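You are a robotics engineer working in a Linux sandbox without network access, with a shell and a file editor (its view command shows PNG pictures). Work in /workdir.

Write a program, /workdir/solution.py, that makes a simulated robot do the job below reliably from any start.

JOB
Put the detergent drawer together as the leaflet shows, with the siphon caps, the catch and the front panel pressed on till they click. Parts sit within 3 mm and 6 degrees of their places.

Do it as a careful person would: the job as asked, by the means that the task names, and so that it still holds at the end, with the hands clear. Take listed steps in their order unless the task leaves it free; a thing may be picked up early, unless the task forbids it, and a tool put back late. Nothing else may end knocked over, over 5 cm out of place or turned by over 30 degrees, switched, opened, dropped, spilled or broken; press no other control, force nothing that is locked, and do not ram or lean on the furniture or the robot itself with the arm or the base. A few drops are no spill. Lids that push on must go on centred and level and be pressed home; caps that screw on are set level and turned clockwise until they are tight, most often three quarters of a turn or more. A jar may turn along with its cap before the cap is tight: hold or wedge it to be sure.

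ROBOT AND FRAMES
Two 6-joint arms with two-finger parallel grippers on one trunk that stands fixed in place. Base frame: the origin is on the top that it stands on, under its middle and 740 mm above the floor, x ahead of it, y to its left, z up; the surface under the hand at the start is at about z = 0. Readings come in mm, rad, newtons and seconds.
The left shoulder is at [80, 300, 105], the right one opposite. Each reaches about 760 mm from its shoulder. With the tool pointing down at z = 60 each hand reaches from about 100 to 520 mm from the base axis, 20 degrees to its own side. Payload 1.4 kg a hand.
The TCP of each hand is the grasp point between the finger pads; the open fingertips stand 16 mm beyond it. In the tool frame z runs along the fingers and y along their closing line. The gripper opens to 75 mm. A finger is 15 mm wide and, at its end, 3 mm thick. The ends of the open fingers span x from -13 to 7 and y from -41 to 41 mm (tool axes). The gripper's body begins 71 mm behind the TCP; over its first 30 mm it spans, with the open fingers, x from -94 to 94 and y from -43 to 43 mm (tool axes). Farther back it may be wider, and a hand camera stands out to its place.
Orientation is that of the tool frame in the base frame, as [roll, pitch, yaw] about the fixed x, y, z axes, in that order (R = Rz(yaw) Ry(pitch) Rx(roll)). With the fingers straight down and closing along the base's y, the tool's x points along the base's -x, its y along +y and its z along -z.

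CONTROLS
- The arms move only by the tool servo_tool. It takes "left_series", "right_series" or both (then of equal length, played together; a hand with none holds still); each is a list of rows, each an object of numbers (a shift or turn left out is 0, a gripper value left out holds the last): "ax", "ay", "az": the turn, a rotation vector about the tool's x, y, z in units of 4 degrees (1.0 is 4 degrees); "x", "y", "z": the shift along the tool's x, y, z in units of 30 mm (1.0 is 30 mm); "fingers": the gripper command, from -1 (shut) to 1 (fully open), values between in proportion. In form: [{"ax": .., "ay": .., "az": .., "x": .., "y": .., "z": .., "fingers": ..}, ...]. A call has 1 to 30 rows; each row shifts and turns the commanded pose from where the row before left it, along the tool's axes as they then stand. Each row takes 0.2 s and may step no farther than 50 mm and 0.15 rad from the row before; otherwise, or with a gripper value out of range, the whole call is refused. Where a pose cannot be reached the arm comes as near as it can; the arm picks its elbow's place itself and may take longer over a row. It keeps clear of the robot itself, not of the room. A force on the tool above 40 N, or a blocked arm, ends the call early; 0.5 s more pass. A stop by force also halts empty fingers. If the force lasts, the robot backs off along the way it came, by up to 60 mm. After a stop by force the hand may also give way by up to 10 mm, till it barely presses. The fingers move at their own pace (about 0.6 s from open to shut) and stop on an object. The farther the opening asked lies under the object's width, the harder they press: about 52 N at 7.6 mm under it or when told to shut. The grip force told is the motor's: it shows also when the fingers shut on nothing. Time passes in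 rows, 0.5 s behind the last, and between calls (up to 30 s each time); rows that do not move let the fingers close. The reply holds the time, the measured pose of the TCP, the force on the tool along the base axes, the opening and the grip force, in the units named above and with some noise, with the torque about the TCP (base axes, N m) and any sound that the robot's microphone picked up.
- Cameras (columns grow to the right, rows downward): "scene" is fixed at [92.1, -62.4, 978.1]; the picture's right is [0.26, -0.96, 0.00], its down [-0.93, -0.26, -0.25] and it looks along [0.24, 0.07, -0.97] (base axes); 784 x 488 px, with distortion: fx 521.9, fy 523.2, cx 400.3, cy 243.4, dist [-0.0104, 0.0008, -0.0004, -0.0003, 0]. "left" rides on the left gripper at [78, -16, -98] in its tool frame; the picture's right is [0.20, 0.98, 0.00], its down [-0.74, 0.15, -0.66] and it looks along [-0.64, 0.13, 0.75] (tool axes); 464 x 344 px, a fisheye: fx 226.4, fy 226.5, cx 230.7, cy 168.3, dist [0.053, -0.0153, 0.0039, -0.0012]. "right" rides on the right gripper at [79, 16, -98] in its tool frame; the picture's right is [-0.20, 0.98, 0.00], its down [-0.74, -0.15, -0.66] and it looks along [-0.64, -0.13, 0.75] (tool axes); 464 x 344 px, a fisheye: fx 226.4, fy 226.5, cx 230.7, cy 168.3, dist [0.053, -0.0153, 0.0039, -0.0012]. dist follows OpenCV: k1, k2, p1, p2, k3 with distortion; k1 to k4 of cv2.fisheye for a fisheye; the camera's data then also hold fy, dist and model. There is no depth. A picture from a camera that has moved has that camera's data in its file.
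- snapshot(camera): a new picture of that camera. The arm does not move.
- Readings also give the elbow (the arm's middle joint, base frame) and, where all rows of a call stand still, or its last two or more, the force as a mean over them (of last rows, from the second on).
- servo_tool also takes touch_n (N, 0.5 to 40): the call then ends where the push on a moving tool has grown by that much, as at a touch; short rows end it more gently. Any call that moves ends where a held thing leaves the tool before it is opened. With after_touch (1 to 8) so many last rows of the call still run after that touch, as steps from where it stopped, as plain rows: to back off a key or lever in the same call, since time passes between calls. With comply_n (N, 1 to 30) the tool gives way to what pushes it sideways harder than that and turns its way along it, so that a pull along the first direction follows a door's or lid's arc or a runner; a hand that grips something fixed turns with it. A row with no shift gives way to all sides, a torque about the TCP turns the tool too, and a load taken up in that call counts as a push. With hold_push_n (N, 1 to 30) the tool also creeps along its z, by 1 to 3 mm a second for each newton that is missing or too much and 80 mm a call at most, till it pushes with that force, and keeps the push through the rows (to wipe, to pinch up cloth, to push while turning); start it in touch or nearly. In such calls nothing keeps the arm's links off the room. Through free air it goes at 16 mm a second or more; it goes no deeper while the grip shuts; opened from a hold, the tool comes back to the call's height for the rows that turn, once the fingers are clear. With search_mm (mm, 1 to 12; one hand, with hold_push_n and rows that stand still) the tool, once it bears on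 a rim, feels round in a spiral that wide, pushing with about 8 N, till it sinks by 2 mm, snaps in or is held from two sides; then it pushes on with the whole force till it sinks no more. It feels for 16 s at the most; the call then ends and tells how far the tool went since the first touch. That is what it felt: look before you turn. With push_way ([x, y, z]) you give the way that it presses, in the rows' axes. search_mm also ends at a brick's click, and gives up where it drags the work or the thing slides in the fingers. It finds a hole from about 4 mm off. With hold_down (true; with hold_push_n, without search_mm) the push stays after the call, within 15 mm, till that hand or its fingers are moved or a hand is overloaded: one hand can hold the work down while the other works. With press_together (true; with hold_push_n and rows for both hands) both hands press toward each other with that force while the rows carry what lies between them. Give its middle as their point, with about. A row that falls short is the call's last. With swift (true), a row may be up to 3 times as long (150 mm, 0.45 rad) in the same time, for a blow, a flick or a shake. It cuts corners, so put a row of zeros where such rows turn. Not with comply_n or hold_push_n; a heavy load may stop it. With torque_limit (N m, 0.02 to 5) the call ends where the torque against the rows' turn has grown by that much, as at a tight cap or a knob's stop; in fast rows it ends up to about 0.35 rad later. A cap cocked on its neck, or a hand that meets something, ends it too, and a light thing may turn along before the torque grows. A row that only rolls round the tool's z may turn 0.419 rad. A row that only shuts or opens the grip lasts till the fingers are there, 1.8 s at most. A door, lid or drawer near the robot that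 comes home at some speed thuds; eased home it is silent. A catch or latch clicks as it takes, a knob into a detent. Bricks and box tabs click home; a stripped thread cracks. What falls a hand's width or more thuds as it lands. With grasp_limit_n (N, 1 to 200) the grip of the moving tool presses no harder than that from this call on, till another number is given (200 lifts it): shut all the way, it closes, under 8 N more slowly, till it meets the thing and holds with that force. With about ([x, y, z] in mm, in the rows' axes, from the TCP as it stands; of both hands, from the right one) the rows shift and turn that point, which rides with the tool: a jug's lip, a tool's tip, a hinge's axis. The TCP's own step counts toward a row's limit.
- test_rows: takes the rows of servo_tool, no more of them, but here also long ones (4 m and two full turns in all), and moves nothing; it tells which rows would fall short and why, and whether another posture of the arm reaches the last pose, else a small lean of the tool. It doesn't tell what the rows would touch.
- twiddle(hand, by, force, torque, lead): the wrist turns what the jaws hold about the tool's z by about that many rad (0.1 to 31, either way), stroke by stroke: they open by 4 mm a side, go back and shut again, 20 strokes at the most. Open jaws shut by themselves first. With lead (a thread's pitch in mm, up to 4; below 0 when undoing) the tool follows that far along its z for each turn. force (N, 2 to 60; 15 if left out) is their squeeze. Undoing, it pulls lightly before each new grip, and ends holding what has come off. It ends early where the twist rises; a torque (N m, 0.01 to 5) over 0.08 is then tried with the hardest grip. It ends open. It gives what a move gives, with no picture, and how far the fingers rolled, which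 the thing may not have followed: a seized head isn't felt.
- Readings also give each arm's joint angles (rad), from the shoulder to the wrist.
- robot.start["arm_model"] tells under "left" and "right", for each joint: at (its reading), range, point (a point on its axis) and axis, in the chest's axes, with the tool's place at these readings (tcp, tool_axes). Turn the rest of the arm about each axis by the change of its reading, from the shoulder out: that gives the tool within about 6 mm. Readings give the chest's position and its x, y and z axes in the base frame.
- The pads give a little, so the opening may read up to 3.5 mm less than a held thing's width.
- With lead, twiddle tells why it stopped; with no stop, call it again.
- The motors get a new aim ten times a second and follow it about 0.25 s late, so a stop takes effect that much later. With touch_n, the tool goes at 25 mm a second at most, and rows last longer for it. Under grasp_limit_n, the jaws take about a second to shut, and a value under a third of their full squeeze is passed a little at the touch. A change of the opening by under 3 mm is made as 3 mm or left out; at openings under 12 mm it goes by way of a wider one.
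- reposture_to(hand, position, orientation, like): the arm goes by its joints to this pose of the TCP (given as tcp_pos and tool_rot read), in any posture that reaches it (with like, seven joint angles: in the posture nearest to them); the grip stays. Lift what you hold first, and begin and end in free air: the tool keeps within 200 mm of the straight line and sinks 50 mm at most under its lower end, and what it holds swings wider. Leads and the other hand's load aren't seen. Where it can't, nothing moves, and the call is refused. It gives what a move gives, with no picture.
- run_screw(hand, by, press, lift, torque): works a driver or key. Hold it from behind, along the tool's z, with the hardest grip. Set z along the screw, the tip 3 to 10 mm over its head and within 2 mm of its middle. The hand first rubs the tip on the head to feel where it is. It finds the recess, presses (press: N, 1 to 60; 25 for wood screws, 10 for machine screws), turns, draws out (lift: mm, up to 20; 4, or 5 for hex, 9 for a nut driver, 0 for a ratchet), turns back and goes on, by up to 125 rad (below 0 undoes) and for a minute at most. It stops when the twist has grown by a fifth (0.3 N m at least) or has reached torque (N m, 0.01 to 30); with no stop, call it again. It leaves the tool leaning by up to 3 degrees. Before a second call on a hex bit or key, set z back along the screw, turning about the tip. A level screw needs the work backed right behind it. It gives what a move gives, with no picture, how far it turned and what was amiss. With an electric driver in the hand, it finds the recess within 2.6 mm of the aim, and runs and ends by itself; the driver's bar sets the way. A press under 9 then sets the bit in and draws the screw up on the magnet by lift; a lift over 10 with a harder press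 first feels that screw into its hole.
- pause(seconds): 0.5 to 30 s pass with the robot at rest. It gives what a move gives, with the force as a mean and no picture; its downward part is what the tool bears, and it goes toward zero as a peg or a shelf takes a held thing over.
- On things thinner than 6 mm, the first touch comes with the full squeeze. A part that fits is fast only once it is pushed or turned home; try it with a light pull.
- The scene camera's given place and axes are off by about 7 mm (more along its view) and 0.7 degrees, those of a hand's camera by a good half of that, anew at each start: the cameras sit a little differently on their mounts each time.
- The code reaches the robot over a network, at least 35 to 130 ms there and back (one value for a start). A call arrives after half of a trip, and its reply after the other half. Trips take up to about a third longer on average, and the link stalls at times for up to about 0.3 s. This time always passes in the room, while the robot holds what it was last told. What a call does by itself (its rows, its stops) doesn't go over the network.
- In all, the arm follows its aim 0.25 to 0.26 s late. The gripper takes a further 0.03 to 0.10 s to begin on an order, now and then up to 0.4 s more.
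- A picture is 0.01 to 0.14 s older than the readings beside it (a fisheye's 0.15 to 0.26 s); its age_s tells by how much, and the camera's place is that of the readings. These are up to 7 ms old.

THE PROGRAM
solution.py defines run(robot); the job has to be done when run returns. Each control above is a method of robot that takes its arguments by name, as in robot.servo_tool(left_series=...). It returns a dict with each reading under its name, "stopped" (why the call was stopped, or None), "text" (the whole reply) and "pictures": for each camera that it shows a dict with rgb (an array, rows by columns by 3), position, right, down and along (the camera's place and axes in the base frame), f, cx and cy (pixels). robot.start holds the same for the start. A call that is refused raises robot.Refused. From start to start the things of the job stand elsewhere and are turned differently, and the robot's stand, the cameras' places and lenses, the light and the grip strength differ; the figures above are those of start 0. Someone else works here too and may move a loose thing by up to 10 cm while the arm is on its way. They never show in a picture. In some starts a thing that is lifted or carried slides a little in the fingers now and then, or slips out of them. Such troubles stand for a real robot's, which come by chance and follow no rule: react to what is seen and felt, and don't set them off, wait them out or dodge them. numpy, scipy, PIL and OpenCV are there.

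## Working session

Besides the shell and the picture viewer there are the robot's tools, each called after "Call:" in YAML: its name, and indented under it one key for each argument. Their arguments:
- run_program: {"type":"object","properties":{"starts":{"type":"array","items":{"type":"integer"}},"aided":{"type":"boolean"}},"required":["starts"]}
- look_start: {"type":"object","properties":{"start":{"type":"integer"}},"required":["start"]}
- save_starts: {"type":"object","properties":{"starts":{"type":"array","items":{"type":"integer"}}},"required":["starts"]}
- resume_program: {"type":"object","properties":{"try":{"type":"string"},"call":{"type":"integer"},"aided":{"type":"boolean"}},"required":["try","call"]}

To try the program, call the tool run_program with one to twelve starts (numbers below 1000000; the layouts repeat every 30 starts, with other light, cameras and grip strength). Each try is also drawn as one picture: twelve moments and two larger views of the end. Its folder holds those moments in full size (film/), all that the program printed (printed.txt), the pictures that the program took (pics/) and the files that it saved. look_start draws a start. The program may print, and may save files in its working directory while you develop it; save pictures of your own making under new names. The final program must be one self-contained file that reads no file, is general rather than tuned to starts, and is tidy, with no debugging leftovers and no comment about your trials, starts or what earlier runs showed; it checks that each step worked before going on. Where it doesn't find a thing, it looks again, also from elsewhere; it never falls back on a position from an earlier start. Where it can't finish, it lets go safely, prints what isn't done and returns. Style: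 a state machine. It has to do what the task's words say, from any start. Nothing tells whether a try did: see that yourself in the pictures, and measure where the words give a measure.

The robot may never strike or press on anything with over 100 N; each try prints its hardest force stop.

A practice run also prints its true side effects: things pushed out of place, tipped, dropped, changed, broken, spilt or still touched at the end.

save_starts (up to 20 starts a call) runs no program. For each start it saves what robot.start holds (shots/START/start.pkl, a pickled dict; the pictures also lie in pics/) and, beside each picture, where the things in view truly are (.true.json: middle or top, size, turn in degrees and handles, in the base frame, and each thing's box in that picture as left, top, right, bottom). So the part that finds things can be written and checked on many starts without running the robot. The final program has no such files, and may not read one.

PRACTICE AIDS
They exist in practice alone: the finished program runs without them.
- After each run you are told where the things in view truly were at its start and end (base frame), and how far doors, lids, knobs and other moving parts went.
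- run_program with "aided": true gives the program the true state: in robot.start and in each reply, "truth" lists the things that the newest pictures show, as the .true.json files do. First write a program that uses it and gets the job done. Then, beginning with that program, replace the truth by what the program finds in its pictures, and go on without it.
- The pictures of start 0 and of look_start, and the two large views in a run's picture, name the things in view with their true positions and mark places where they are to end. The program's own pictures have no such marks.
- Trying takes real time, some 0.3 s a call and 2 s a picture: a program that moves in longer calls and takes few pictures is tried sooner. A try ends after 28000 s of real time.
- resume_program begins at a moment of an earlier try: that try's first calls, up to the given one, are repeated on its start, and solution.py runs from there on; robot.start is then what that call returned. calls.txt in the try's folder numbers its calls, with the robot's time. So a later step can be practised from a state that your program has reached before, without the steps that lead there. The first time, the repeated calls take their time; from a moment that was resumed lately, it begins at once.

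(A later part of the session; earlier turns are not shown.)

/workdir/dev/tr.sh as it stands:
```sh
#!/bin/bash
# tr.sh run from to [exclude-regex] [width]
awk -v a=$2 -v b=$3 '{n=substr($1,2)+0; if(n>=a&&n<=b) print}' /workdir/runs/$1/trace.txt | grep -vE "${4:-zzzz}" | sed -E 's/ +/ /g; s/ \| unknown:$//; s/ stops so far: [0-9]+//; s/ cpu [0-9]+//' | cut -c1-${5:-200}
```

```bash
cd /workdir; cat src/h_job.py
```

```text
# ---------------------------------------------------------------- the job

class Step:
    """A part, what it goes into, its place there, and how high above that it begins to fit closely."""

    def __init__(self, part, host, home, entry, clicks=False):
        self.part, self.host, self.home, self.entry, self.clicks = part, host, pose(None, home), entry, clicks


STEPS = [Step("panel", "drawer", (0, -120.8, 0), RIM, True),
         Step("catch", "drawer", (36.45, 92.2, 34), RIM - 34, True),
         Step("gate", "drawer", (-29.5, 65.3, FLOOR), RIM - FLOOR),
         Step("basket", "drawer", (-29.5, -76.5, FLOOR), RIM - FLOOR),
         Step("bleach cup", "drawer", (36.5, 26.7, FLOOR), RIM - FLOOR),
         Step("softener cup", "drawer", (36.5, -61.5, FLOOR), RIM - FLOOR),
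         Step("first cap", "bleach cup", (0, 0, 4.5), 28, True),
         Step("second cap", "softener cup", (0, 0, 4.5), 28, True)]

OVER_OWN_SIDE = np.array([-0.70, -0.25, 1.95, 1.2, 0.7, 1.8])
OVER_MIDDLE = np.array([0.63, 0, 1.4, 1.3, 1.32, 1.45])
ASIDE = PARKED - 0.6 * np.eye(6)[0]
HOVER = 4.0
PRESSES = (8, 13, 18, 23, 28, 32, 36)  # N
MOST_PLANS, MOST_TAPS, MOST_HALTS = 14, 12, 30

# The way of the panel's lower hook: outward, backward and upward from its place, and the panel's tilt. It comes down
# beside the drawer's plate, nudges that from the front, slips in behind it, and takes the drawer along till both fit.
HOOKING = [(10, -3.5, RIM + HOVER, 6), (10, -3.5, 37, 6), (10, 3.5, 37, 6), (-3, 6, 37, 6), (-4, 8, 33, 0), (-4, 8, 26, 0)]


class Job:
    """The state machine: each state is a method that returns the next one."""

    def __init__(self, robot):
        self.world, self.rng = World(robot), np.random.default_rng(0)
        self.steps, self.undone = list(STEPS), []
        self.step = self.part = self.host = self.arm = self.helper = self.halted = None
        self.plans = self.taps = self.halts = 0

    def run(self):
        state = self.survey
        while state:
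            try:
                state = state()
            except Halted as halt:
                print("halted:", halt)
                self.halted, self.halts = halt.arm, self.halts + 1
                state = self.recover if self.halts < MOST_HALTS else None
        for name in self.undone + [step.part for step in self.steps]:
            print("not done:", name)

    # -- moves that the states share

    def travel(self, arm, goal, width=None):
        """Takes an arm to a posture, over all that is in the way; false if there is no way."""
        if not arm.aim_known:
            arm.reset_aim()
        path = route(Room(self.world), arm, goal, OPEN if self.world.load(arm) is None else round(arm.width), self.rng)
        if path is not None:
            arm.follow(path, width)
        return path is not None

    def park(self, arm):
        if np.abs(arm.q - ASIDE).max() > 0.1:
            self.travel(arm, ASIDE, 0)

    def go_over(self, tool, width):
        """Takes the working hand high above a tool pose; false if there is no way."""
        arm, held = self.arm, self.part.held()
        self.park(self.world.other(arm))
        return self.travel(arm, ladder(Room(self.world), arm, tool, width)[-1], None if held else width)

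    def descend(self, tool, width):
        """Comes down briskly from high above a tool pose."""
        above = ladder(Room(self.world), self.arm, tool, width)
        self.arm.follow(above[::-2] + above[:1], None if self.part.held() else width)

    def rise(self, arm):
        arm.follow(ladder(Room(self.world), arm, arm.tool.world(), round(arm.width))[1:])

    def shun(self, tool):
        """Makes later plans keep away from the posture for a tool pose."""
        self.arm.shunned.append(self.arm.joints_for(tool))

    def view(self, arms, points, distances=(200, 300), judge=lambda rays: rays[:, 2]):
        """Brings the camera of one of these arms to see the points; returns that arm, or None."""
        room = Room(self.world)
        views = [(cost, q, arm) for arm in arms for cost, q in viewpoints(room, arm, points, distances, self.rng, judge)]
        return next((arm for _, q, arm in sorted(views, key=lambda view: view[0]) if self.travel(arm, q, 0)), None)

    def around(self, point):
        return [t for t in self.world.things.values() if t is self.part or np.linalg.norm((t.middle() - point)[:2]) < 150 + t.kind.shape.radius]

    def come_down(self, goal, height, watched, tolerance, helper=None):
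        """Brings the tool to this height over its goal, looking and correcting; false if the goal moves or is missed."""
        arm, first = self.arm, goal()
        run_up = arm.run_up(shifted(first, height * EZ))
        for extra in (2.5 * (arm.gain > 0.7), 0, 0, 0):
            arm.approach(arm.joints_for(shifted(goal(), (height + extra) * EZ)), run_up)
            for camera in (arm, helper) if helper else (arm,):
                self.world.look(camera, watched)
            if not self.part.known or np.linalg.norm(goal()[:3, 3] - first[:3, 3]) > 12 or self.part.held() and not self.holds():
                return False
            if self.beside(goal()) < tolerance:
                return True
        return self.beside(goal()) < 3

    def beside(self, goal):
        """How far the fingertips, or the foot of what they hold, are from being straight over their goal."""
        corners = self.part.kind.shape.hull.corners
        points = apply(self.part.pose, corners[corners[:, 2] < 1]) if self.part.held() else tip_points(20)[::8]
        return np.linalg.norm((apply(self.arm.tool.world(), points) - apply(goal, points))[:, :2], axis=1).max()

    def glide(self, start, end, pace):
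        """Moves the tool along the line between two poses, by so many mm a row."""
        move = offset(inv(start) @ end)
        shares = np.linspace(0, 1, int(np.linalg.norm(move * [1, 1, 1, 120, 120, 120]) / pace) + 2)[1:]
        self.arm.glide(self.arm.joints_for(np.array([start @ nudge(move * share) for share in shares])))

    def sink(self, goal, height, pace):
        """Lowers the tool to this height over its goal; returns the height that it gets to."""
        self.glide(shifted(goal, self.height_over(goal) * EZ), shifted(goal, height * EZ), pace)
        return self.height_over(goal)

    def height_over(self, goal):
        return apply(self.arm.tool.world(), PAD)[2] - apply(goal, PAD)[2]

    def opening(self, tool):
        """The widest useful opening that fits at a tool pose, or None."""
        room, q, place = Room(self.world, self.part), self.arm.joints_for(tool), self.part.world()
        gaps = {width: room.near_gap(self.arm, q, width) for width in np.minimum(self.width + np.array([20, 14, 10, 7]), OPEN)
                if width < self.width + 8 or not catches(self.part.kind, inv(place) @ tool, width, place[2, :3], 1.5)}
        return next((width for width, gap in gaps.items() if gap > min(max(gaps.values()) - 0.1, 0) and gap > -2), None)

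    def holds(self):
        return max(self.width - 4.5, 0.8) < self.arm.width < self.width + 3

    def place(self):
        """Where the part is to be left."""
        return self.host.world() @ self.seat if self.final else self.leave.place

    def tool_at_place(self):
        return self.place() @ inv(self.part.pose)

    def tool_hooking(self, outward, backward, upward, tilt):
        """The tool's pose for a point on the way of the panel's lower hook."""
        hook = pose(None, (72 * self.side, 0, 0))
        moved = pose(about(EY, tilt * self.side), (outward * self.side, backward, upward))
        return self.place() @ hook @ moved @ inv(hook) @ inv(self.part.pose)

    def room_at(self, tool):
        """Above zero if the arm can have this tool pose with what it holds."""
        arm, q = self.arm, self.arm.joints_for(tool)
        return min(100 * leeway(q), Room(self.world).near_gap(arm, q, round(arm.width)) + 3, own_gap(arm.hand, q) + 3)

    # -- the states

    def survey(self):
        """Looks over the table from both hands and from above."""
        world = self.world
        for arm in world.arms:
            arm.follow([raised(arm.q, arm.q[1] + 0.25), OVER_OWN_SIDE], 0)
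        for camera in (None, *world.arms):
            world.look(camera)
        for arm in world.arms:
            arm.follow([OVER_MIDDLE])
            world.look(arm)
            arm.follow([ASIDE])
        world.look()
        return self.search

    def search(self):
        """Looks from elsewhere for what is missing."""
        world = self.world
        wanted = [self.part] if self.part else list(world.things.values())
        spots = np.array(grid((420, 160), (-150, 150, -450, 450), [20])) + self.rng.normal(size=(8, 3)) * [30, 30, 0]
        if self.part:
            spots = np.vstack([self.part.middle() * [1, 1, 0] + 20 * EZ] * 2 + [spots])
            spots = spots[np.argsort(np.linalg.norm(spots - spots[0], axis=1))][:6]
            for arm in world.arms:
                self.park(arm)
            world.look()
        for spot in spots:
            if all(thing.known for thing in wanted):
                break
            world.look(self.view(world.arms, spot[None], (280, 380)))
        return self.plan if self.part else self.next_step

    def next_step(self):
        if not self.steps:
            return self.finish
        self.step, self.plans = self.steps[0], 0
        self.part, self.host = self.world.things[self.step.part], self.world.things[self.step.host]
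        for arm in self.world.arms:
            arm.shunned = []
        return self.plan if self.host.known and (self.host.fitted or self.host is self.world.drawer) else self.give_up

    def give_up(self):
        self.undone.append(self.steps.pop(0).part)
        return self.next_step

    def plan(self):
        """Chooses the arm and the grip, and whether the part has to be set down for a new grip."""
        part, home = self.part, self.step.home
        self.plans += 1 if part.known else 3
        if self.plans > MOST_PLANS:
            return self.give_up
        if not part.known:
            return self.search
        if not part.oriented:
            return self.find_ribs
        plan = plan_move(self.world, part, self.host.world() @ home, self.host.kind.shape.high[2] - home[2, 3] + 12, self.rng)
        if plan is None:
            return self.inspect
        self.take, self.leave, self.final = plan
        self.arm, self.grasp, self.width = self.take.arm, self.take.grasp, self.take.width
        self.seat, self.taps, self.helper = inv(self.host.world()) @ self.leave.place, 0, None
        part.turn_over(inv(part.world()) @ self.take.place)
        return self.reach

    def inspect(self):
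        """Has a closer look at the part and at what stands round it."""
        self.world.look(self.view(self.world.arms, apply(self.part.world(), self.part.kind.surface)))
        return self.plan

    def find_ribs(self):
        """Finds out which end of the catch has the ribs."""
        world, part = self.world, self.part
        middle = pose(None, part.kind.shape.middle)
        ways = [middle @ pose(about(EX, angle)) @ inv(middle) for angle in (0, 90, 180, 270)]
        scores, rays_used = np.zeros(4), np.zeros((1, 3))
        for _ in range(4):
            T = part.world()
            lying, along = abs(T[2, 0]) > 0.9, T[:3, 1] if abs(T[2, 1]) < 0.7 else T[:3, 2]
            arm = self.view(world.arms, apply(T, part.kind.surface), (150, 240), lambda rays: (rays @ rays_used.T > 0.985).sum(1)
                            + (5 * rays[:, 2] if lying else 4 * np.abs(rays[:, 2] + 0.65) - 2 * np.abs(rays @ along)))
            world.look(arm, [part])
            if not part.known:
                return self.plan
            if apart(part.kind, T, part.world()) > 12:
                scores[:] = 0
            if arm and world.seen(part):
                rays_used = np.vstack([rays_used, unit(part.middle() - arm.camera.world()[:3, 3])])
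                scores = np.maximum(scores, [ribbing(world.view, part.within(arm.camera)[0] @ way) for way in ways])
            if scores.max() > max(0.8, 2 * np.sort(scores)[-2]):
                break
        else:
            scores += [0.8 * ((part.world() @ way)[2, 2] < -0.9) for way in ways]
        T = part.world() @ ways[scores.argmax()]
        if scores.argmax():
            part.lay(levelled(part.kind, T, nearest_rest(part.kind, T, part.kind.rests)), 1.5, 2)
        part.oriented = True
        return self.plan

    def reach(self):
        """Goes over the part and makes sure that it is still there."""
        world, part = self.world, self.part
        before = part.world()
        if not self.go_over(before @ self.grasp, OPEN):
            self.shun(before @ self.grasp)
            return self.plan
        world.look(self.arm, self.around(part.middle()))
        if not world.seen(part):
            return self.inspect
        return self.grip if part.oriented and apart(part.kind, before, part.world()) < 12 else self.plan

    def grip(self):
        """Comes down round the part, shuts the fingers and lifts it."""
        world, arm, part = self.world, self.arm, self.part

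        def goal():
            return part.world() @ self.grasp

        width = self.opening(goal())
        if width is None:
            return self.plan
        self.descend(shifted(goal(), (self.take.stroke + 6) * EZ), width)
        if self.come_down(goal, self.take.stroke - 2, [part], 1.6) and part.oriented:
            self.sink(goal(), 0.3, 5)
            world.look(arm, [part])
            if 1 < self.height_over(goal()) < 12:
                self.sink(goal(), -0.3, 2)
            if abs(self.height_over(goal())) < 3 and self.beside(goal()) < 4:
                arm.fingers(max(self.width - 8, 0))
                if self.holds():
                    part.pinch(arm, self.grasp)
                    self.rise(arm)
                    return self.carry
                arm.fingers(width)
            self.shun(goal())
            part.unsettle(3, 5)
        self.rise(arm)
        world.look(arm, [part])
        return self.plan

    def carry(self):
        """Takes the part over its place, and sees whether it can still be left there."""
        world, arm, part = self.world, self.arm, self.part
        world.look(arm, [part])
        before = self.tool_at_place()
        if self.holds() and self.room_at(before) > 0 and self.go_over(before, round(arm.width)):
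            part.unsettle(0.5, 1)
            world.look(arm, self.around(self.place()[:3, 3]))
            free = self.final or Room(world).gap(apply(self.place(), part.kind.surface), 7) > -0.5
            if self.holds() and free and self.room_at(self.tool_at_place()) > 0:
                if np.linalg.norm(self.tool_at_place()[:3, 3] - before[:3, 3]) > 15:
                    return self.carry
                return self.watch if self.final else self.set_down
        return self.put_away if self.holds() else self.lose

    def put_away(self):
        """Gives up the place that was planned for the part in the hand, and finds it one on the table."""
        self.shun(self.tool_at_place())
        self.plans += 1
        self.leave, self.final = plan_set_down(self.world, self.arm, self.part, self.width, self.rng), False
        if self.leave is None or self.plans > 2 * MOST_PLANS:
            return self.lower_here
        return self.carry

    def lower_here(self):
        """Lowers the part onto whatever is below it."""
        arm = self.arm
        gap = Room(self.world).gap(apply(arm.tool.world(), np.vstack([self.world.load(arm), tip_points(OPEN)])), 2)
        self.sink(shifted(arm.tool.world(), -gap * EZ), 0, 5)
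        return self.release

    def set_down(self):
        """Stands or lays the part on the table."""
        self.descend(shifted(self.tool_at_place(), 20 * EZ), round(self.arm.width))
        self.come_down(self.tool_at_place, 9, [self.part], 3)
        if not self.holds():
            return self.lose
        self.sink(self.tool_at_place(), -2, 2.5)
        return self.release

    def watch(self):
        """Comes down near the seat, and has the other hand's camera watch from the side."""
        world, arm, part = self.world, self.arm, self.part
        self.descend(shifted(self.tool_at_place(), (self.step.entry + (26 if part.kind is CAP else 16)) * EZ), round(arm.width))
        own = unit((part.middle() - arm.camera.world()[:3, 3]) * [1, 1, 0])
        points = apply(shifted(part.world(), -12 * EZ), part.kind.surface)
        self.helper = self.view([world.other(arm)], points, (200, 330), lambda rays: 2 * (rays @ own) ** 2 + 2 * (rays[:, 2] + 0.6) ** 2)
        if self.helper:
            world.look(self.helper, [part, self.host])
        return self.hook if part.kind is PANEL else self.enter

    def enter(self):
        """Lines the part up and tries its seat lightly; each time a little farther off the aim."""
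        aside = about(EZ, 137.5 * self.taps)[:, 0] * 0.55 * np.sqrt(max(self.taps - 1, 0))

        def goal():
            return shifted(self.tool_at_place(), aside)

        if not self.come_down(goal, self.step.entry + HOVER, [self.part, self.host], 0.9, self.helper):
            return self.start_over
        if self.sink(goal(), self.step.entry - 8, 2.5) < self.step.entry - 2.2:
            return self.lower
        self.taps += 1
        self.world.drawer.unsettle(0.5, 0.3)
        self.part.unsettle(0.3, 0.7)
        return self.enter if self.taps < MOST_TAPS else self.start_over

    def hook(self):
        """Hooks the panel over one end of the drawer's plate, then levels it over the other end."""
        world, arm, rooms = self.world, self.arm, {}
        for self.side in (1, -1):
            low = self.tool_hooking(*HOOKING[1])
            corner = apply(low @ self.part.pose, grid([85 * self.side], (-20, 10), [0]))
            rooms[self.side] = min(self.room_at(low), Room(world, world.drawer).gap(corner, 7), 10) + self.rng.random()
        self.side = max(rooms, key=rooms.get)
        self.glide(arm.tool.world(), shifted(self.tool_hooking(*HOOKING[0]), 10 * EZ), 8)
        if not self.come_down(lambda: self.tool_hooking(*HOOKING[0]), 0, [self.part], 1.5, self.helper):
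            return self.start_over
        way = [self.tool_hooking(*point) for point in HOOKING]
        for start, end in zip(way, way[1:]):
            self.glide(start, end, 2.5)
            if self.height_over(end) > 4.5:
                break
        world.drawer.unsettle(5, 2)
        world.look(arm, [self.part])
        self.taps += 2
        return self.lower if self.height_over(way[-1]) < 4.5 else self.start_over

    def start_over(self):
        """Lifts the part clear of its seat for another try."""
        self.taps += 1
        self.world.drawer.unsettle(2, 1)
        self.part.unsettle(1, 2)
        self.rise(self.arm)
        return self.carry if self.taps < MOST_TAPS else self.put_away

    def lower(self):
        """Slides the part down its seat."""
        tool = self.arm.tool.world()
        height = self.sink(shifted(tool, -self.height_over(self.tool_at_place()) * EZ), -3, 3)
        if not self.holds():
            return self.lose
        if height > 5:
            self.taps += 2
            return self.start_over
        return self.press if self.step.clicks else self.release

    def press(self):
        """Pushes the part straight down, harder and harder, until it clicks."""
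        arm = self.arm
        rest, tool = arm.aim, arm.tool.world()
        per_newton = arm.bending(PAD, -tool[2, :3]) + 0.1 * (arm.joints_for(shifted(tool, -EZ)) - arm.q)
        force = 0
        for more in PRESSES:
            if arm.clicked:
                break
            arm.play([rest + f * per_newton for f in np.linspace(force, more, 3)[1:]])
            force = more
        arm.play([rest + f * per_newton for f in np.linspace(force, 0, 4)[1:]])
        if arm.clicked:
            return self.release
        self.taps += 3
        return self.start_over

    def release(self):
        """Lets go and draws the hand up."""
        world, arm, part = self.world, self.arm, self.part
        arm.relax()
        if self.final:
            world.drawer.unsettle(1.5, 0.7)
            world.look(arm, [part])
            part.put(self.host, self.seat, spread(1.5, 2))
            part.fitted = True
        else:
            part.lay(levelled(part.kind, part.world(), nearest_rest(part.kind, part.world(), part.kind.rests)), 3, 4)
        tool, place = arm.tool.world(), part.world()
        arm.fingers(self.opening(tool) or self.width + 8)
        if not self.final and catches(part.kind, inv(place) @ tool, arm.width, place[2, :3], 2):
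            self.glide(tool, tool @ pose(None, -12 * EZ), 4)
        self.rise(arm)
        world.drawer.unsettle(0.5, 0.3)
        world.look(arm, [part])
        return self.check if self.final else self.plan

    def check(self):
        """Sees whether the part sits where it belongs; what has clicked does."""
        world, part = self.world, self.part
        seen = world.seen(part)
        if not self.step.clicks and (self.helper or not seen):
            world.look(self.helper or self.view(world.arms, apply(part.world(), part.kind.surface)), [part])
        error = offset(inv(self.seat) @ part.pose)
        part.fitted = self.step.clicks or np.linalg.norm(error[:3]) < 2.6 and np.linalg.norm(error[3:]) < 5 * DEG
        if not part.fitted:
            return self.plan
        self.steps.pop(0)
        return self.next_step

    def lose(self):
        """The part has left the fingers."""
        self.part.move_to(None)
        self.part.known = False
        self.rise(self.arm)
        return self.search

    def recover(self):
        """After a halt: gets clear, with the part if it is still held, and avoids that posture from now on."""
        arm = self.halted
        arm.shunned.append(arm.q)
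        if self.part and self.part.parent is arm.tool:
            if not self.holds():
                return self.lose
            if self.final and self.step.clicks and arm.clicked:
                return self.release
            self.taps += 3
            return self.start_over
        self.rise(arm)
        if not self.part:
            return self.search
        if self.part.held():
            return self.start_over
        return self.check if self.part.fitted and self.steps[:1] == [self.step] else self.inspect if self.steps else self.finish

    def finish(self):
        for arm in self.world.arms:
            self.park(arm)
        self.world.look()


def run(robot):
    Job(robot).run()
```

```bash
cd /workdir; cat dev/build.sh dev/trace.py dev/guard.py dev/smoke.py; cat dev/jl.py dev/rw.py; ls dev runs
```

```text
#!/bin/bash
# build.sh [extra python lines]: development build
cd /workdir; cat src/*.py > solution.py; echo -e "\n$1\n" >> solution.py; cat dev/trace.py dev/guard.py >> solution.py; python3 -m py_compile solution.py


# ---- development only: tracing
import pickle as _pk, time as _tm, os as _os
_os.makedirs('ov', exist_ok=True)
_LOG = open('log.pkl', 'wb'); _FULL = open('trace.txt', 'w'); _N = [0, 0.0, _tm.process_time()]
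np.set_printoptions(linewidth=200, suppress=True, precision=2)
def say(*a, loud=False):
    line = '[%d %.0fs] ' % (_N[0], _N[1]) + ' '.join(str(x) for x in a); _FULL.write(line + '\n'); _FULL.flush()
    if loud: print(line)
def six(v): return np.r_[v[:3], v[3:] / DEG].round(2)
class _Logged:
    def __init__(s, robot): s._r = robot; s.start, s.Refused = robot.start, robot.Refused; _pk.dump(('start', {}, robot.start), _LOG)
    def __getattr__(s, name):
        def call(**k):
            r = getattr(s._r, name)(**k); _N[0] += 1; _N[1] = r.get('time_s', _N[1]); _pk.dump((name, k, r), _LOG); _LOG.flush()
            if name == 'snapshot': _truth[:] = r.get('truth', [])
            else:
                extra = [l for l in r['text'].splitlines() if not l.startswith(('time_s', 'left', 'right', 'chest'))]
                h = k.get('hand') or ('left' if 'left_series' in k else 'right')
                say('   ', name[:5], h[0], len(k.get(h + '_series', [])), 'rows', r[h + '_tcp_pos'], 'F', r[h + '_contact_force'], 'w', r[h + '_gripper_width'], r[h + '_finger_force'], r['stopped'] or '', *extra)
            return r
        return call
def _overlay(W, z=2):
    v = W.view; im = cv2.resize(v.rgb[:, :, ::-1], None, fx=z, fy=z, interpolation=cv2.INTER_CUBIC); back = inv(W.camera.world())
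    for t in W.known():
        if W.seen(t) or t in _tried:
            try: o = Outline(v, t.kind.shape, t.kind.colour, back @ t.world(), t.world()[2, :3], [(a, back @ b, c) for a, b, c in W.screens(t, t.world())])
            except Exception: continue
            for u in o.uv: cv2.circle(im, tuple(int(a) for a in ((u + .5) * z - .5) * 16), 10, (0, 255, 0) if W.seen(t) else (0, 0, 255), -1, cv2.LINE_AA, 4)
    im = im[::-1, ::-1].copy() if v.fisheye else im
    cv2.putText(im, '%d' % _N[0], (5, 25), 0, 0.9, (0, 255, 255), 2); return im
_tried, _notes, _truth, _DONE = [], [], [], []
def _wrap(cls, name, after):
    inner = getattr(cls, name)
    def outer(self, *a, **k):
        r = inner(self, *a, **k); after(self, r, *a, **k); return r
    outer.__name__ = name; setattr(cls, name, outer)
_NAMES = {'drawer':'detergent drawer','leaflet':'detergent drawer leaflet','panel':'drawer front panel','basket':'tablet basket','catch':'release catch','gate':'liquid gate','first cap':'siphon cap','second cap':'siphon cap'}
def _versus(t):
    c = [x for x in _truth if x['name'] == _NAMES.get(t.name, t.name)]
    if not c or t.kind is LEAFLET: return ''
    m = t.middle(); x = min(c, key=lambda x: np.linalg.norm(m - x['centre'])); T = t.world()
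    return '%s(%.0f %.0f %.0f t%.0f/%.0f y%.0f/%.0f)' % (t.name.split()[0], *(m - x['centre']), np.arccos(np.clip(T[2, 2], -1, 1)) / DEG, x['tilt'], np.arctan2(T[1, 0], T[0, 0]) / DEG, x['yaw'])
def _dump(W):
    names = {id(t): n for n, t in W.things.items()}; names.update({id(a.tool): a.hand for a in W.arms})
    return dict(cov=W.belief.cov.copy(), overhead=W.overhead.pose, arms=[(a.q, a.errors.copy(), a.width, a.tool.pose, a.camera.pose) for a in W.arms],
                things={n: ({k: v for k, v in vars(t).items() if k not in ('belief', 'parent', 'kind')}, names.get(id(t.parent))) for n, t in W.things.items()}, looks=W.looks)
_look0 = World.look
def _look1(W, arm=None, only=None):
    _pk.dump(('belief', dict(arm=arm and arm.hand, only=only and [t.name for t in only], n=_N[0] + 1), _dump(W)), _LOG); return _look0(W, arm, only)
World.look = _look1
def _looked(W, r, arm=None, only=None):
    say('  look', arm.hand if arm else 'scene', ' '.join(_notes), ' '.join('%s:MISS(%.2f)' % (t.name, t.score) for t in set(_tried) if not W.seen(t)), '| unknown:', *[t.name for t in W.things.values() if not t.known])
    if _truth: say('    vs truth', *[_versus(t) for t in W.things.values() if W.seen(t) or t in _tried])
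    if OVERLAYS: cv2.imwrite('ov/%04d.jpg' % _N[0], _overlay(W))
    del _tried[:], _notes[:]
OVERLAYS = globals().get('OVERLAYS', False)
_wrap(World, 'look', _looked)
_wrap(World, 'follow', lambda W, r, t: r or _tried.append(t))
_wrap(World, 'fuse', lambda W, r, s, f, c, sh: _notes.append('%s:%.2f/%.0f%%/x%.0f' % (getattr(f, 'name', 'fingers').split()[0], s.score, 100 * s.seen, W.surprise)))
def _off(J, r, goal):
    T = J.arm.tool.world(); pt = apply(J.part.pose, [0, 0, 0]) if J.part.held() else PAD
    sl = J.part.within(J.host)[1] if J.part.held() else J.arm.tool.within(J.part)[1]
    say('  off %.2f' % r, (apply(T, pt) - apply(goal, pt)).round(2), (turn_of(T[:3, :3] @ goal[:3, :3].T) / DEG).round(2), 'sd', six(np.sqrt(np.diag(sl @ J.world.belief.cov @ sl.T))), 'lead', (J.arm.lead * 1000).round(), 'inhand', six(offset(J.part.pose @ J.grasp)) if J.part.held() else '')
_wrap(Job, 'beside', _off)
def _seat(J): return ('vs seat', six(offset(inv(J.place()) @ J.part.world()))) if J.part.held() else ()
_wrap(Job, 'sink', lambda J, r, g, h, p: say('  sink to %.1f got %.1f' % (h, r)))
_wrap(Job, 'glide', lambda J, r, a, b, p: say('  glide short by', (apply(b, PAD) - apply(J.arm.tool.world(), PAD)).round(1), *_seat(J)))
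_rib0 = ribbing
def ribbing(view, T):
    r = _rib0(view, T); say('  ribbing %.2f' % r); return r
_wrap(Job, 'travel', lambda J, r, arm, *a: r or say('  NO ROUTE', arm.hand, loud=True))
_KINDS = {n: v for n, v in list(globals().items()) if isinstance(v, Kind)}
class _Saver(_pk.Pickler):
    def persistent_id(s, o):
        if isinstance(o, _Logged): return 'robot'
        if isinstance(o, View): return 'none'
        if isinstance(o, Kind): return next(n for n, v in _KINDS.items() if v is o)
        if isinstance(o, Step): return 'step:' + o.part
        if isinstance(o, type) and globals().get(o.__name__) is o: return o.__name__
class _Loader(_pk.Unpickler):
    def persistent_load(s, n): return s.robot if n == 'robot' else None if n == 'none' else next(x for x in _ALL if x.part == n[5:]) if n.startswith('step:') else globals()[n]
def load_job(path, robot):
    l = _Loader(open(path, 'rb')); l.robot = robot; return l.load()
_ALL = globals().get('_ALL', STEPS)
_os.makedirs('jobs', exist_ok=True)
def _state(name):
    inner = getattr(Job, name)
    def outer(J):
        _Saver(open('jobs/%d_%s.pkl' % (_N[0], name), 'wb')).dump(J)
        say(name, J.part.name if J.part else '', 'cpu %.0f' % (_tm.process_time() - _N[2]), loud=name in ('recover', 'inspect', 'give_up', 'finish', 'lose', 'put_away', 'lower_here') or name == 'search' and J.part)
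        r = inner(J)
        if name == 'plan' and r.__name__ == 'reach':
            tl = lambda st: '%+d' % round(np.degrees(np.arccos(-(st.place @ st.grasp)[2, 2])) * np.sign((st.place @ st.grasp)[2, 0] + 1e-9))
            say('plan', J.part.name, J.arm.hand, 'w', J.take.width, 'pad', apply(J.take.grasp, PAD).round(), tl(J.take), tl(J.leave), J.part.middle().round(), 'final' if J.final else J.leave.place[:3, 3].round())
        if name == 'watch' and not J.helper: say('  nohelper')
        if name == 'check': _DONE.append('%s:%d/%d' % (J.part.name.split()[0], J.plans, J.taps)); say('checked', J.part.name, 'taps', J.taps, six(offset(inv(J.seat) @ J.part.pose)), 'click' * J.arm.clicked, r.__name__, loud=r.__name__ == 'plan')
        return r
    outer.__name__ = name; setattr(Job, name, outer)
for _n, _f in list(vars(Job).items()):
    if callable(_f) and _f.__code__.co_argcount == 1 and _n not in ('run', 'holds', 'place', 'tool_at_place') and _f.__name__ == _n and _f.__code__.co_name != 'outer' and _f.__code__.co_firstlineno >= Job.survey.__code__.co_firstlineno * (Job.survey.__code__.co_name != 'outer'): _state(_n)
_plain_run = run
def run(robot):
    try: _run(robot)
    finally: say('plans/taps', *_DONE, loud=True)
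def _run(robot):
    if 'RESUME' not in globals(): return _plain_run(_Logged(robot))
    folder, n, state = RESUME; _N[0] = n
    J = load_job('/workdir/runs/%s/jobs/%d_%s.pkl' % (folder, n, state), _Logged(robot))
    J.survey = globals().get('resumed', lambda J: lambda: getattr(J, state))(J); J.run()


# ---- development only: watchdog
import faulthandler as _fh, time as _time, sys as _sys
_inner_run = run
class _Guarded:
    def __init__(s, robot, limit):
        s._r, s._end = robot, _time.time() + limit
        s.start, s.Refused = robot.start, robot.Refused
    def __getattr__(s, name):
        def call(**k):
            if _time.time() > s._end: raise SystemExit('watchdog: whole run too long')
            _fh.dump_traceback_later(400, exit=True, file=_sys.__stderr__)
            r = getattr(s._r, name)(**k)
            _fh.dump_traceback_later(150, exit=True, file=_sys.__stderr__)
            return r
        return call
def run(robot):
    _fh.dump_traceback_later(150, exit=True, file=_sys.__stderr__)
    try: _inner_run(_Guarded(robot, globals().get('LIMIT', 600)))
    finally: _fh.cancel_dump_traceback_later()
"runs the built solution.py (with tracing) on the kinematic stand-in"
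import os,sys,shutil
shutil.rmtree('/tmp/smoke',ignore_errors=True); os.makedirs('/tmp/smoke'); sys.path[:0]=['/workdir','/workdir/dev']
import fake, numpy as np
os.chdir('/tmp/smoke')
import solution as S
n=int(sys.argv[1]); f=fake.Fake(n)
def look(W,arm=None,only=None):
    W.looks+=1
    for t in W.known(): t.look=W.looks
S.World.look=look; S.ribbing=fake.ribbing
class P:
    def __get__(s,o,t): return sys._getframe(1) and next((fr.f_code.co_name for fr in frames() if fr.f_code.co_name in('press','grip')),'')
def frames():
    fr=sys._getframe()
    while fr: yield fr; fr=fr.f_back
fake.Fake.state=P()
init=S.Job.__init__
def new(J,robot):
    init(J,robot); f.job=J; W=J.world
    for name,T in fake.layout(n).items():
        if name=='gate': W.gate.known=True
        else: W.things[name].lay(T,1,1)
S.Job.__init__=new
S.run(f)
"loading a saved job"
from rw import *
class _R:
    Refused=RuntimeError
_KINDS = {n: v for n, v in list(globals().items()) if isinstance(v, Kind)}
class _Loader(pickle.Unpickler):
    def persistent_load(s, n): return s.robot if n == 'robot' else None if n == 'none' else next(x for x in STEPS if x.part == n[5:]) if n.startswith('step:') else globals()[n]
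def job(run,name):
    l=_Loader(open('/workdir/runs/%s/jobs/%s.pkl'%(run,name),'rb')); l.robot=_R(); return l.load()
def six(v): return np.r_[v[:3], v[3:] / DEG].round(2)
"a World restored from a run's belief dump before picture n"
from lib import *
from rl import load
def restore(C,B,n,W=None):
    class R:
        start=C[0][2]
        def snapshot(s,camera): return C[s.n][2]
    if W is None: W=World(R())
    W.robot.n=n; _,k,d=B[n]; W.belief.cov=d['cov'].copy(); W.overhead.pose=d['overhead']; W.looks=d['looks']
    for a,(q,e,w,t,c) in zip(W.arms,d['arms']): a.q,a.errors,a.width,a.tool.pose,a.camera.pose=q,e.copy(),w,t,c
    par={**W.things,**{a.hand:a.tool for a in W.arms}}
    for name,(v,p) in d['things'].items(): vars(W.things[name]).update(v); W.things[name].parent=par.get(p)
    arm=next((a for a in W.arms if a.hand==k['arm']),None); only=k['only'] and [W.things[x] for x in k['only']]
    return W,arm,only
def setview(W,C,n,arm):
    W.view=View(list(C[n][2]['pictures'].values())[0]); W.camera=arm.camera if arm else W.overhead
dev:
a1.py
a2.py
a3.py
a4.py
a5.py
a6.py
a7.py
bias.py
bias2.py
bias3.py
bias4.py
build.sh
c1.py
cam.py
cands.py
catchcrop.py
crop.py
dry.py
e1.py
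f1.py
f2.py
fake.py
fing.py
fz.py
fz2.py
fz3.py
grips.py
guard.py
jl.py
kin.py
ld.py
leaf.py
lib.py
m1.py
models.py
mont.py
ov.py
p1.py
p2.py
p3.py
p4.py
p5.py
pn1.py
q1.py
q2.py
q3.py
q4.py
q5.py
rb1.py
rb2.py
replay.py
rl.py
rw.py
s1.py
seq.py
sheet.py
smoke.py
src_v1
t.sh
t1.py
t2.pkl
t2.py
t3.py
t4.py
t5.py
t6.py
t7.pkl
t7.py
t8.py
tr.sh
trace.py
trk.py
truthw.py
v1.py
vis.py
x1.py
x2.py
x3.py
x4.py
x5.py
xlib.py
xlib2.py
y1.py
y2.py
y3.py
y4.py
y5.py

runs:
002_start1
004_start17
005_start17
006_start25
007_start27
008_start1
009_start30
009_start37
009_start38
009_start43
010_start30
010_start60
011_start30
011_start60
012_start0
012_start1
012_start23
013_start0
014_start0
015_start0
016_start100
016_start101
016_start102
016_start103
016_start104
016_start105
016_start106
016_start107
016_start108
016_start109
016_start110
016_start111
017_start120
017_start121
017_start122
017_start123
017_start124
017_start125
017_start126
017_start127
017_start128
017_start129
017_start130
017_start131
```

```bash
cd /workdir; cat dev/seq.py dev/t.sh; python3 dev/seq.py '017_*' | cut -c1-1500; sed -n 1,40p runs/017_start120/printed.txt | cut -c1-260
```

```text
"seq.py run: the states of a run, compressed"
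import sys,re,glob
for run in sys.argv[1:]:
  for d in sorted(glob.glob('/workdir/runs/'+run)):
    out=[];part=None;last=None
    for l in open(d+'/trace.txt'):
        m=re.match(r'\[(\d+) \d+s\] (\w+) (.*?) ?cpu',l)
        if 'nohelper' in l: out.append('NH')
        if 'NO ROUTE' in l: out.append('NR')
        p=re.match(r'\[(\d+) \d+s\] plan .* (left|right) w (\d+) .* ([+-]\d+) ([+-]\d+) .*(final|\])$',l.strip())
        if p: out.append('<%s%s %s %s%s>'%(p[2][0],p[3],p[4],p[5],'F' if p[6]=='final' else ''))
        if not m: continue
        n,s,pt=m.groups()
        if s in('next_step','reach','release','carry'): continue
        if pt!=part: out.append('\n  %s:'%pt.upper()); part=pt
        if s==last and s=='enter': out[-1]+='+'
        else: out.append({'plan':'P'+n,'grip':'g','watch':'w','enter':'e','lower':'l','press':'p','check':'c','set_down':'sd','start_over':'SO','hook':'h','find_ribs':'rib'}.get(s,s.upper()+n))
        last=s
    print(d.split('/')[-1],' '.join(out))
#!/bin/bash
# t.sh run from to [exclude]: short trace
dev/tr.sh $1 $2 $3 "${4:-look|truth}" 400 | sed -E 's/ sd \[[^]]*\]//; s/ lead \[[^]]*\]//; s/ inhand $//; s/^\[([0-9]+) [0-9]+s\]/\1/; s/servo //; s/ rows / /; s/; the commanded.*//; s/, the hardest at.*//; s/, / /g; s/\[ /[/g' | cut -c1-${5:-170}
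017_start120 
  : SURVEY0 SEARCH12 
  PANEL: P12 <l11 +45 -45> g RECOVER15 INSPECT16 P19 <l11 +15 +15> g sd P42 <l11 +45 -45> g sd P64 <l20 -15 -15F> g P77 <l20 +0 +0F> g w NR NH h SO w NR NR NR NH h l p c 
  CATCH: P124 rib P126 <l20 -15 -15F> g w e+++ l p c 
  GATE: P175 <r12 -30 -30F> g w NH e++++++ l c 
  BASKET: P246 <l50 +0 +0F> P249 <l50 +0 +0F> P251 <l50 +0 +0F> g w e l c 
  BLEACH CUP: P288 <l50 +30 +30F> g P301 <r60 -30 -30F> g w NH e l c 
  SOFTENER CUP: P328 <r50 -15 -15F> g w e l c 
  FIRST CAP: P365 <r16 +15 +15F> g w e+ l p c 
  SECOND CAP: P419 <r18 +4 +4> g sd P445 <r16 -41 +45F> g w e l p c FINISH484
017_start121 
  : SURVEY0 SEARCH12 
  PANEL: P12 <r20 -45 -45F> INSPECT14 P16 SEARCH16 P18 <l11 +15 +15> g sd P39 <l11 +45 -45> g sd P63 <l20 +0 +0F> g w NH h SO w NH h SO w h l p c 
  CATCH: P128 rib P130 <r20 -15 -15F> g w e+++ l p c 
  GATE: P192 <r12 -30 -30F> g w e l SO w e l SO w e+++ l c 
  BASKET: P277 <l46 -30 -30F> INSPECT280 P282 <l46 -30 -30F> g w e+ l c 
  BLEACH CUP: P314 <l50 -15 -15F> g RECOVER328 LOSE328 SEARCH329 P334 <l50 -15 -15F> P336 INSPECT336 P338 INSPECT338 P340 INSPECT340 P342 INSPECT342 P344 INSPECT344 P346 INSPECT346 P348 INSPECT348 P350 INSPECT350 P352 INSPECT352 P354 INSPECT354 P356 INSPECT356 P358 INSPECT358 P360 GIVE_UP360 
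  SOFTENER CUP: P360 <r50 +0 +0F> g w e SO w e SO w e SO w e SO w e SO w e SO w e SO w e SO w e SO w e SO w e SO w e SO PUT_AWAY615 sd P629 <r50 -15 -15F> g w e l c 
  FIRST CAP: GIVE_UP670 
  SECOND CAP: P670 <r18 +16 +4> g P684 <r18 +16 +4> g P697 <r18 +16 +4> g P710 <r18 +16 +4> g P723 <r18 +16 +4> g P736 <r18 +16 +4> g P749 <r18 +16 +4> g P762 <r18 +16 +4> g P775 <r18 +16 +4> g P788 <r18 +16 +4> g P801 <r18 +16 +4> g P814 <r18 +16 +4> g P827 <r18 +16 +4> g P840 <r18 +16 +4> g sd P868 GIVE_UP868 FINISH868
017_start122 
  : SURVEY0 SEARCH12 
  PANEL: P12 <l11 +15 +15> g sd P38 <l11 +45 -45> g sd P60 <l20 +0 +0F> g w h l p c 
  CATCH: P102 rib P104 <l30 -45 +45F> g w e+ SO w e+++ RECOVER197 SO w e++ SO PUT_AWAY243 LOWER_HERE243
017_start123 
  : SURVEY0 SEARCH12 
  PANEL: P12 <l11 +15 +15> g sd P33 <l11 +45 -45> g sd P55 <l20 -15 -15F> g P67 <l20 -30 -30F> g RECOVER75 INSPECT76 P79 SEARCH79 P93 SEARCH93 P107 SEARCH107 P122 GIVE_UP122 
  CATCH: P122 rib P124 <r30 +30 +30F> g P132 rib P134 <l30 -45 -45F> g w e SO w e SO w e l p c 
  GATE: P214 <r12 +30 +30F> g w e l c 
  BASKET: P251 SEARCH251 P254 <l46 -15 -15F> g w e l c 
  BLEACH CUP: P288 <l60 -15 -15F> g w e l c 
  SOFTENER CUP: P324 <r50 -15 -15F> g w e+ l c 
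  FIRST CAP: P374 <l16 -41 +45F> g PUT_AWAY389 sd P400 <r16 +30 +30F> g P415 <r16 +30 +30F> g w e l p c 
  SECOND CAP: P451 <r16 -41 +45F> g w e+ l p RECOVER502 SO w e l p RECOVER531 SO w e l p RECOVER551 SO PUT_AWAY552 sd P565 <r16 +15 +15F> g w e l p c FINISH604
017_start124 
  : SURVEY0 SEARCH12 
  PANEL: P12 <l11 +15 +15> g sd P36 <l11 +45 -45> g sd P59 <l20 +0 +0F> g w h SO w h l p c 
  CATCH: P116 rib P118 <r30 -30 -30> g sd P144 rib P146 <l30 -45 +45F> g w e l SO w e l SO w e+++ SO w e+ SO PUT_AWAY261 sd P276 rib P278 <l30 +30 +30F> g P290 <l30 +15 +15F> g w e l p c 
  GATE: P329 <r12 -30 -30F> g w e l c 
  BASKET: P365 <l46 +15 +15F> g w e SO w e l c 
  BLEACH CUP: P416 <l50 -15 -15F> g P431 <l50 -15 -15F> g w e l c 
  SOFTENER CUP: P466 <r50 +15 +15F> g w e l c 
  FIRST CAP: P499 <r18 -4 -4> g sd P525 <r16 -41 +45F> g w e l p c 
  SECOND CAP: P564 <r16 +30 +30F> INSPECT567 P569 <r16 +30 +30F> g w e l p c FINISH607
017_start125 
  : SURVEY0 SEARCH12 
  PANEL: P12 <l11 +15 +15> g sd P34 <l11 +45 -45> g sd P58 <l20 +0 +0F> g w NH h SO w h SO w h SO w NH h l p c 
  CATCH: P144 rib P146 <l20 -15 -15F> g w e l p c 
  GATE: P181 <r12 -30 -30F> g w NH e l c 
  BASKET: P213 <l50 +0 +0F> g w e l c 
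  BLEACH CUP: P248 <l60 +0 +0F> g w e l c 
  SOFTENER CUP: P278 <r50 +15 +15F> g w e++ l c P333 <l50 -1 +0F> g w e++ l c 
  FIRST CAP: P380 <l16 +15 +15F> g w e SO w e l p c 
  SECOND CAP: P439 <l16 +15 +15F> g w e+ SO w e l p c FINISH503
017_start126 
  : SURVEY0 SEARCH12 
  PANEL: P12 <l20 +15 +15F> g P23 <l20 +0 +0F> g P34 <l20 +0 +0F> g w h SO w h SO w h SO w h SO w h SO PUT_AWAY159 sd P173 <l20 +15 +15F> g w h SO w h SO w h SO w h SO PUT_AWAY282 sd P296 <r20 -15 -15F> g P310 <l20 +15 +15F> g w h l p c 
  CATCH: P354 rib P358 <l30 +0 +0F> g w e l p c 
  GATE: P391 <l12 -30 -30F> g w e l c 
  BASKET: P421 <l50 -15 -15F> P424 <l46 -15 -15F> P426 <l50 -15 -15F> g w e l c 
  BLEACH CUP: P460 <l60 +0 +0F> g w e l c 
  SOFTENER CUP: P500 <r50 +30 +30F> g w NH e l SO w NH e l SO w NH e l SO w NH e l SO PUT_AWAY562 sd P576 <l50 +0 +0F> g w e l c 
  FIRST CAP: P611 <l18 +16 +4> g sd P636 <r16 -41 +46F> g w e SO w e l p c 
  SECOND CAP: P697 <l16 +15 +15F> INSPECT700 P702 <l16 +15 +15F> INSPECT704 P706 <l16 +15 +14F> g P717 <l16 +15 +15F> g w e+ l p c FINISH762
017_start127 
  : SURVEY0 SEARCH12 
  PANEL: P12 <l11 +15 +15> g sd P37 <l11 +45 -45> g sd P61 <l20 +0 +0F> g P72 <l20 -15 -15F> g RECOVER81 SO w h SO w h SO w h l p c 
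  CATCH: P152 rib P160 <l30 -45 +45> g sd P183 rib P185 <r30 +0 +0> g P199 rib P201 <r30 +0 +0> g sd P228 rib P234 <l30 -45 +45> g sd P257 rib P259 <r20 +15 +15F> g w NH e SO w e SO w NH e SO w NH e SO w e SO w e l SO w e SO w NH e SO w NH e SO w e SO PUT_AWAY433 sd P447 rib P449 <r30 -15 -15F> g w NH e SO w e SO w e SO w NH e SO w e RECOVER536 SO RECOVER537 SO RECOVER538 SO PUT_AWAY539 sd P552 GIVE_UP552 
  GATE: P552 <r12 -30 -30F> g w e l c 
  BASKET: P589 <l50 +0 +0F> g w e l SO w e l c 
  BLEACH CUP: P640 <l50 -15 -15F> g w e l c 
  SOFTENER CUP: P667 <r3 -15 -15F> g w e+++ l c 
  FIRST CAP: P723 <r16 +30 +30F> g P738 <r16 +30 +30F> g P750 <r16 +30 +30F> g P763 <l16 +30 +29F> g w e SO w NH e l p c 
  SECOND CAP: P816 <r16 +15 +14F> g P831 <r16 +15 +14F> g w e SO w NH e l p c FINISH877
017_start128 
  : SURVEY0 SEARCH12 
  PANEL: P12 <l11 +45 -45> g RECOVER22 LOSE22 SEARCH23 P26 <l11 +45 -45> g sd P49 <r20 +0 +0F> g P63 <r20 +0 +0F> g P76 <r20 +0 +0F> g P89 <r20 +0 +0F> g w NH h l p c 
  CATCH: P129 rib P131 <r30 +15 +15F> g P144 <r30 +15 +15F> g w e SO w e SO w e SO w e SO w e SO w e SO w e SO w e SO w e SO w e SO w e SO w e SO PUT_AWAY395 sd P413 rib P415 <r30 +15 +15F> g P428 <r30 +15 +15F> g P441 <r30 +0 +0F> g P454 <r30 +0 +0F> g P467 <r30 +15 +15F> g P480 <r30 +15 +15F> g P493 <r30 +15 +15F> g P506 <r30 +15 +15F> g P519 <r30 +15 +15F> g P532 GIVE_UP532 
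  GATE: P532 <r12 -15 -15F> g P545 <r12 -15 -15F> g P558 <r12 -14 -15F> g P571 <r12 -14 -15F> g P584 <r12 -14 -15F> g P597 <r12 -14 -15F> g P610 <r12 -14 -15F> g P623 <r12 -14 -15F> g P636 <r12 -14 -15F> g P649 <r12 -14 -15F> g P662 <r12 -14 -15F> g P675 <r12 -14 -15F> g P688 <r12 -14 -15F> g P701 <r12 -14 -15F> g P714 GIVE_UP714 
  BASKET: P714 <r46 +30 +30F> g P728 <r46 +30 +30F> g P741 <r46 +30 +30F> g P756 <r50 -30 -30F> g w e SO w e SO w e SO w e SO w e SO w e SO w e SO w e SO w e SO w e SO w e SO w e SO PUT_AWAY1010 sd P1028 <r46 +0 +0F> g P1041 <r46 +0 +0F> g P1054 <r46 +0 +0F> g P1067 <r46 +0 +0F> g P1080 <r46 +0 +0F> g P1093 <r46 +0 +0F> g P1106 <r46 +0 +0F> g P1119 <r46 +0 +0F> g P1132 <r46 +0 +0F> g P1145 GIVE_UP1145 
  BLEACH CUP: P1145 <r60 +0 +0F> g P1158 <r60 +0 +0F> g P1171 <r60 +0 +0F> g P1184 <r60 +0 +0F> g P1197 <r60 +0 +0F> g P1210 <r60 +0 +0F> g
017_start129 
  : SURVEY0 SEARCH12 
  PANEL: P12 <l11 +15 +15> g sd P33 <l11 +45 -45> g sd P57 <l20 -15 -15F> g w NH h l p c 
  CATCH: P91 rib P93 <r20 -15 -15F> g w e++++++ l p c 
  GATE: P191 <r12 -30 -30F> g w e l c 
  BASKET: P226 <l50 +15 +15F> g w e+ l c 
  BLEACH CUP: P266 <l60 -15 -15F> g w e l c 
  SOFTENER CUP: P304 <l50 -30 -30F> g w e l c 
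  FIRST CAP: P341 <r16 +15 +15F> g w e+ l SO w e l p c 
  SECOND CAP: P399 <r16 +15 +15F> g w e l p c FINISH439
017_start130 
  : SURVEY0 SEARCH12 
  PANEL: P18 <l20 +0 +0F> g P30 <l20 -15 -15F> g P41 <l20 -30 -30F> g w h SO w h l p c 
  CATCH: P97 rib P103 <r30 -15 -15> g sd P126 rib P128 <r30 -45 +45> g sd P152 rib P154 <r20 -15 -15F> g w e++ l p c 
  GATE: P196 <r12 -30 -30F> g w e+ l c 
  BASKET: P238 <l46 +0 +0F> g w e l c 
  BLEACH CUP: P271 <l60 -15 -15F> g w NH e+ l c 
  SOFTENER CUP: P301 <r50 +0 +0F> g w e l c P337 <l50 +15 +15F> g w e++++ l c P413 <l50 +15 +15F> g w e l c 
  FIRST CAP: P451 <r18 -4 -4> g PUT_AWAY466 LOWER_HERE466
017_start131 
  : SURVEY0 SEARCH12 
  PANEL: P12 <l11 +15 +15> g sd P35 <l11 +45 -45> g sd P61 <l20 -15 -15F> g P71 <l20 -30 -30F> g w h l p c 
  CATCH: P106 rib P108 <r30 +15 +15F> g w e l SO w e l p RECOVER162 SO w e l p RECOVER183 SO w e SO PUT_AWAY206 sd P218 rib P220 <r30 +30 +30F> g w e+ l SO w e++ l p c 
  GATE: P309 <r36 -33 -30F> g w RECOVER326 SO w e+ l c 
  BASKET: P368 <l46 -15 -15F> g w e SO w e SO w e SO w e SO w e SO w e SO w e SO w e SO w e SO w e SO w e SO w e SO PUT_AWAY608 sd P626 <l50 -15 -15F> g P639 <l50 -15 -15F> g P652 <l50 -15 -15F> g P665 <l50 -15 -15F> g P678 <l50 -15 -15F> g P691 <l50 -15 -15F> g P704 <l50 -15 -15F> g P717 <l50 -15 -15F> g P730 <l50 -15 -15F> g P743 <l50 -15 -15F> g P756 <l50 -15 -15F> g P769 <l50 -15 -15F> g P782 GIVE_UP782 
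  BLEACH CUP: P782 <l50 -30 -30F> g P795 <l60 -30 -30F> g w e SO w e SO w e SO w e SO w e SO w e SO w e SO w e SO w e SO w e SO w e SO w e SO PUT_AWAY1001 RECOVER1004 SO PUT_AWAY1005 sd P1019 <r60 +30 +30F> g w e l c 
  SOFTENER CUP: P1054 <r50 -30 -30F> g w
halted: left arm: it fell short
[15 48s] recover panel cpu 17
[16 49s] inspect panel cpu 17
[90 166s]   NO ROUTE right
[105 189s]   NO ROUTE right
[105 189s]   NO ROUTE right
[105 189s]   NO ROUTE right
[484 731s] finish second cap cpu 65
[487 740s] plans/taps panel:5/5 catch:2/3 gate:1/6 basket:3/0 bleach:2/0 softener:1/0 first:1/1 second:2/0
```

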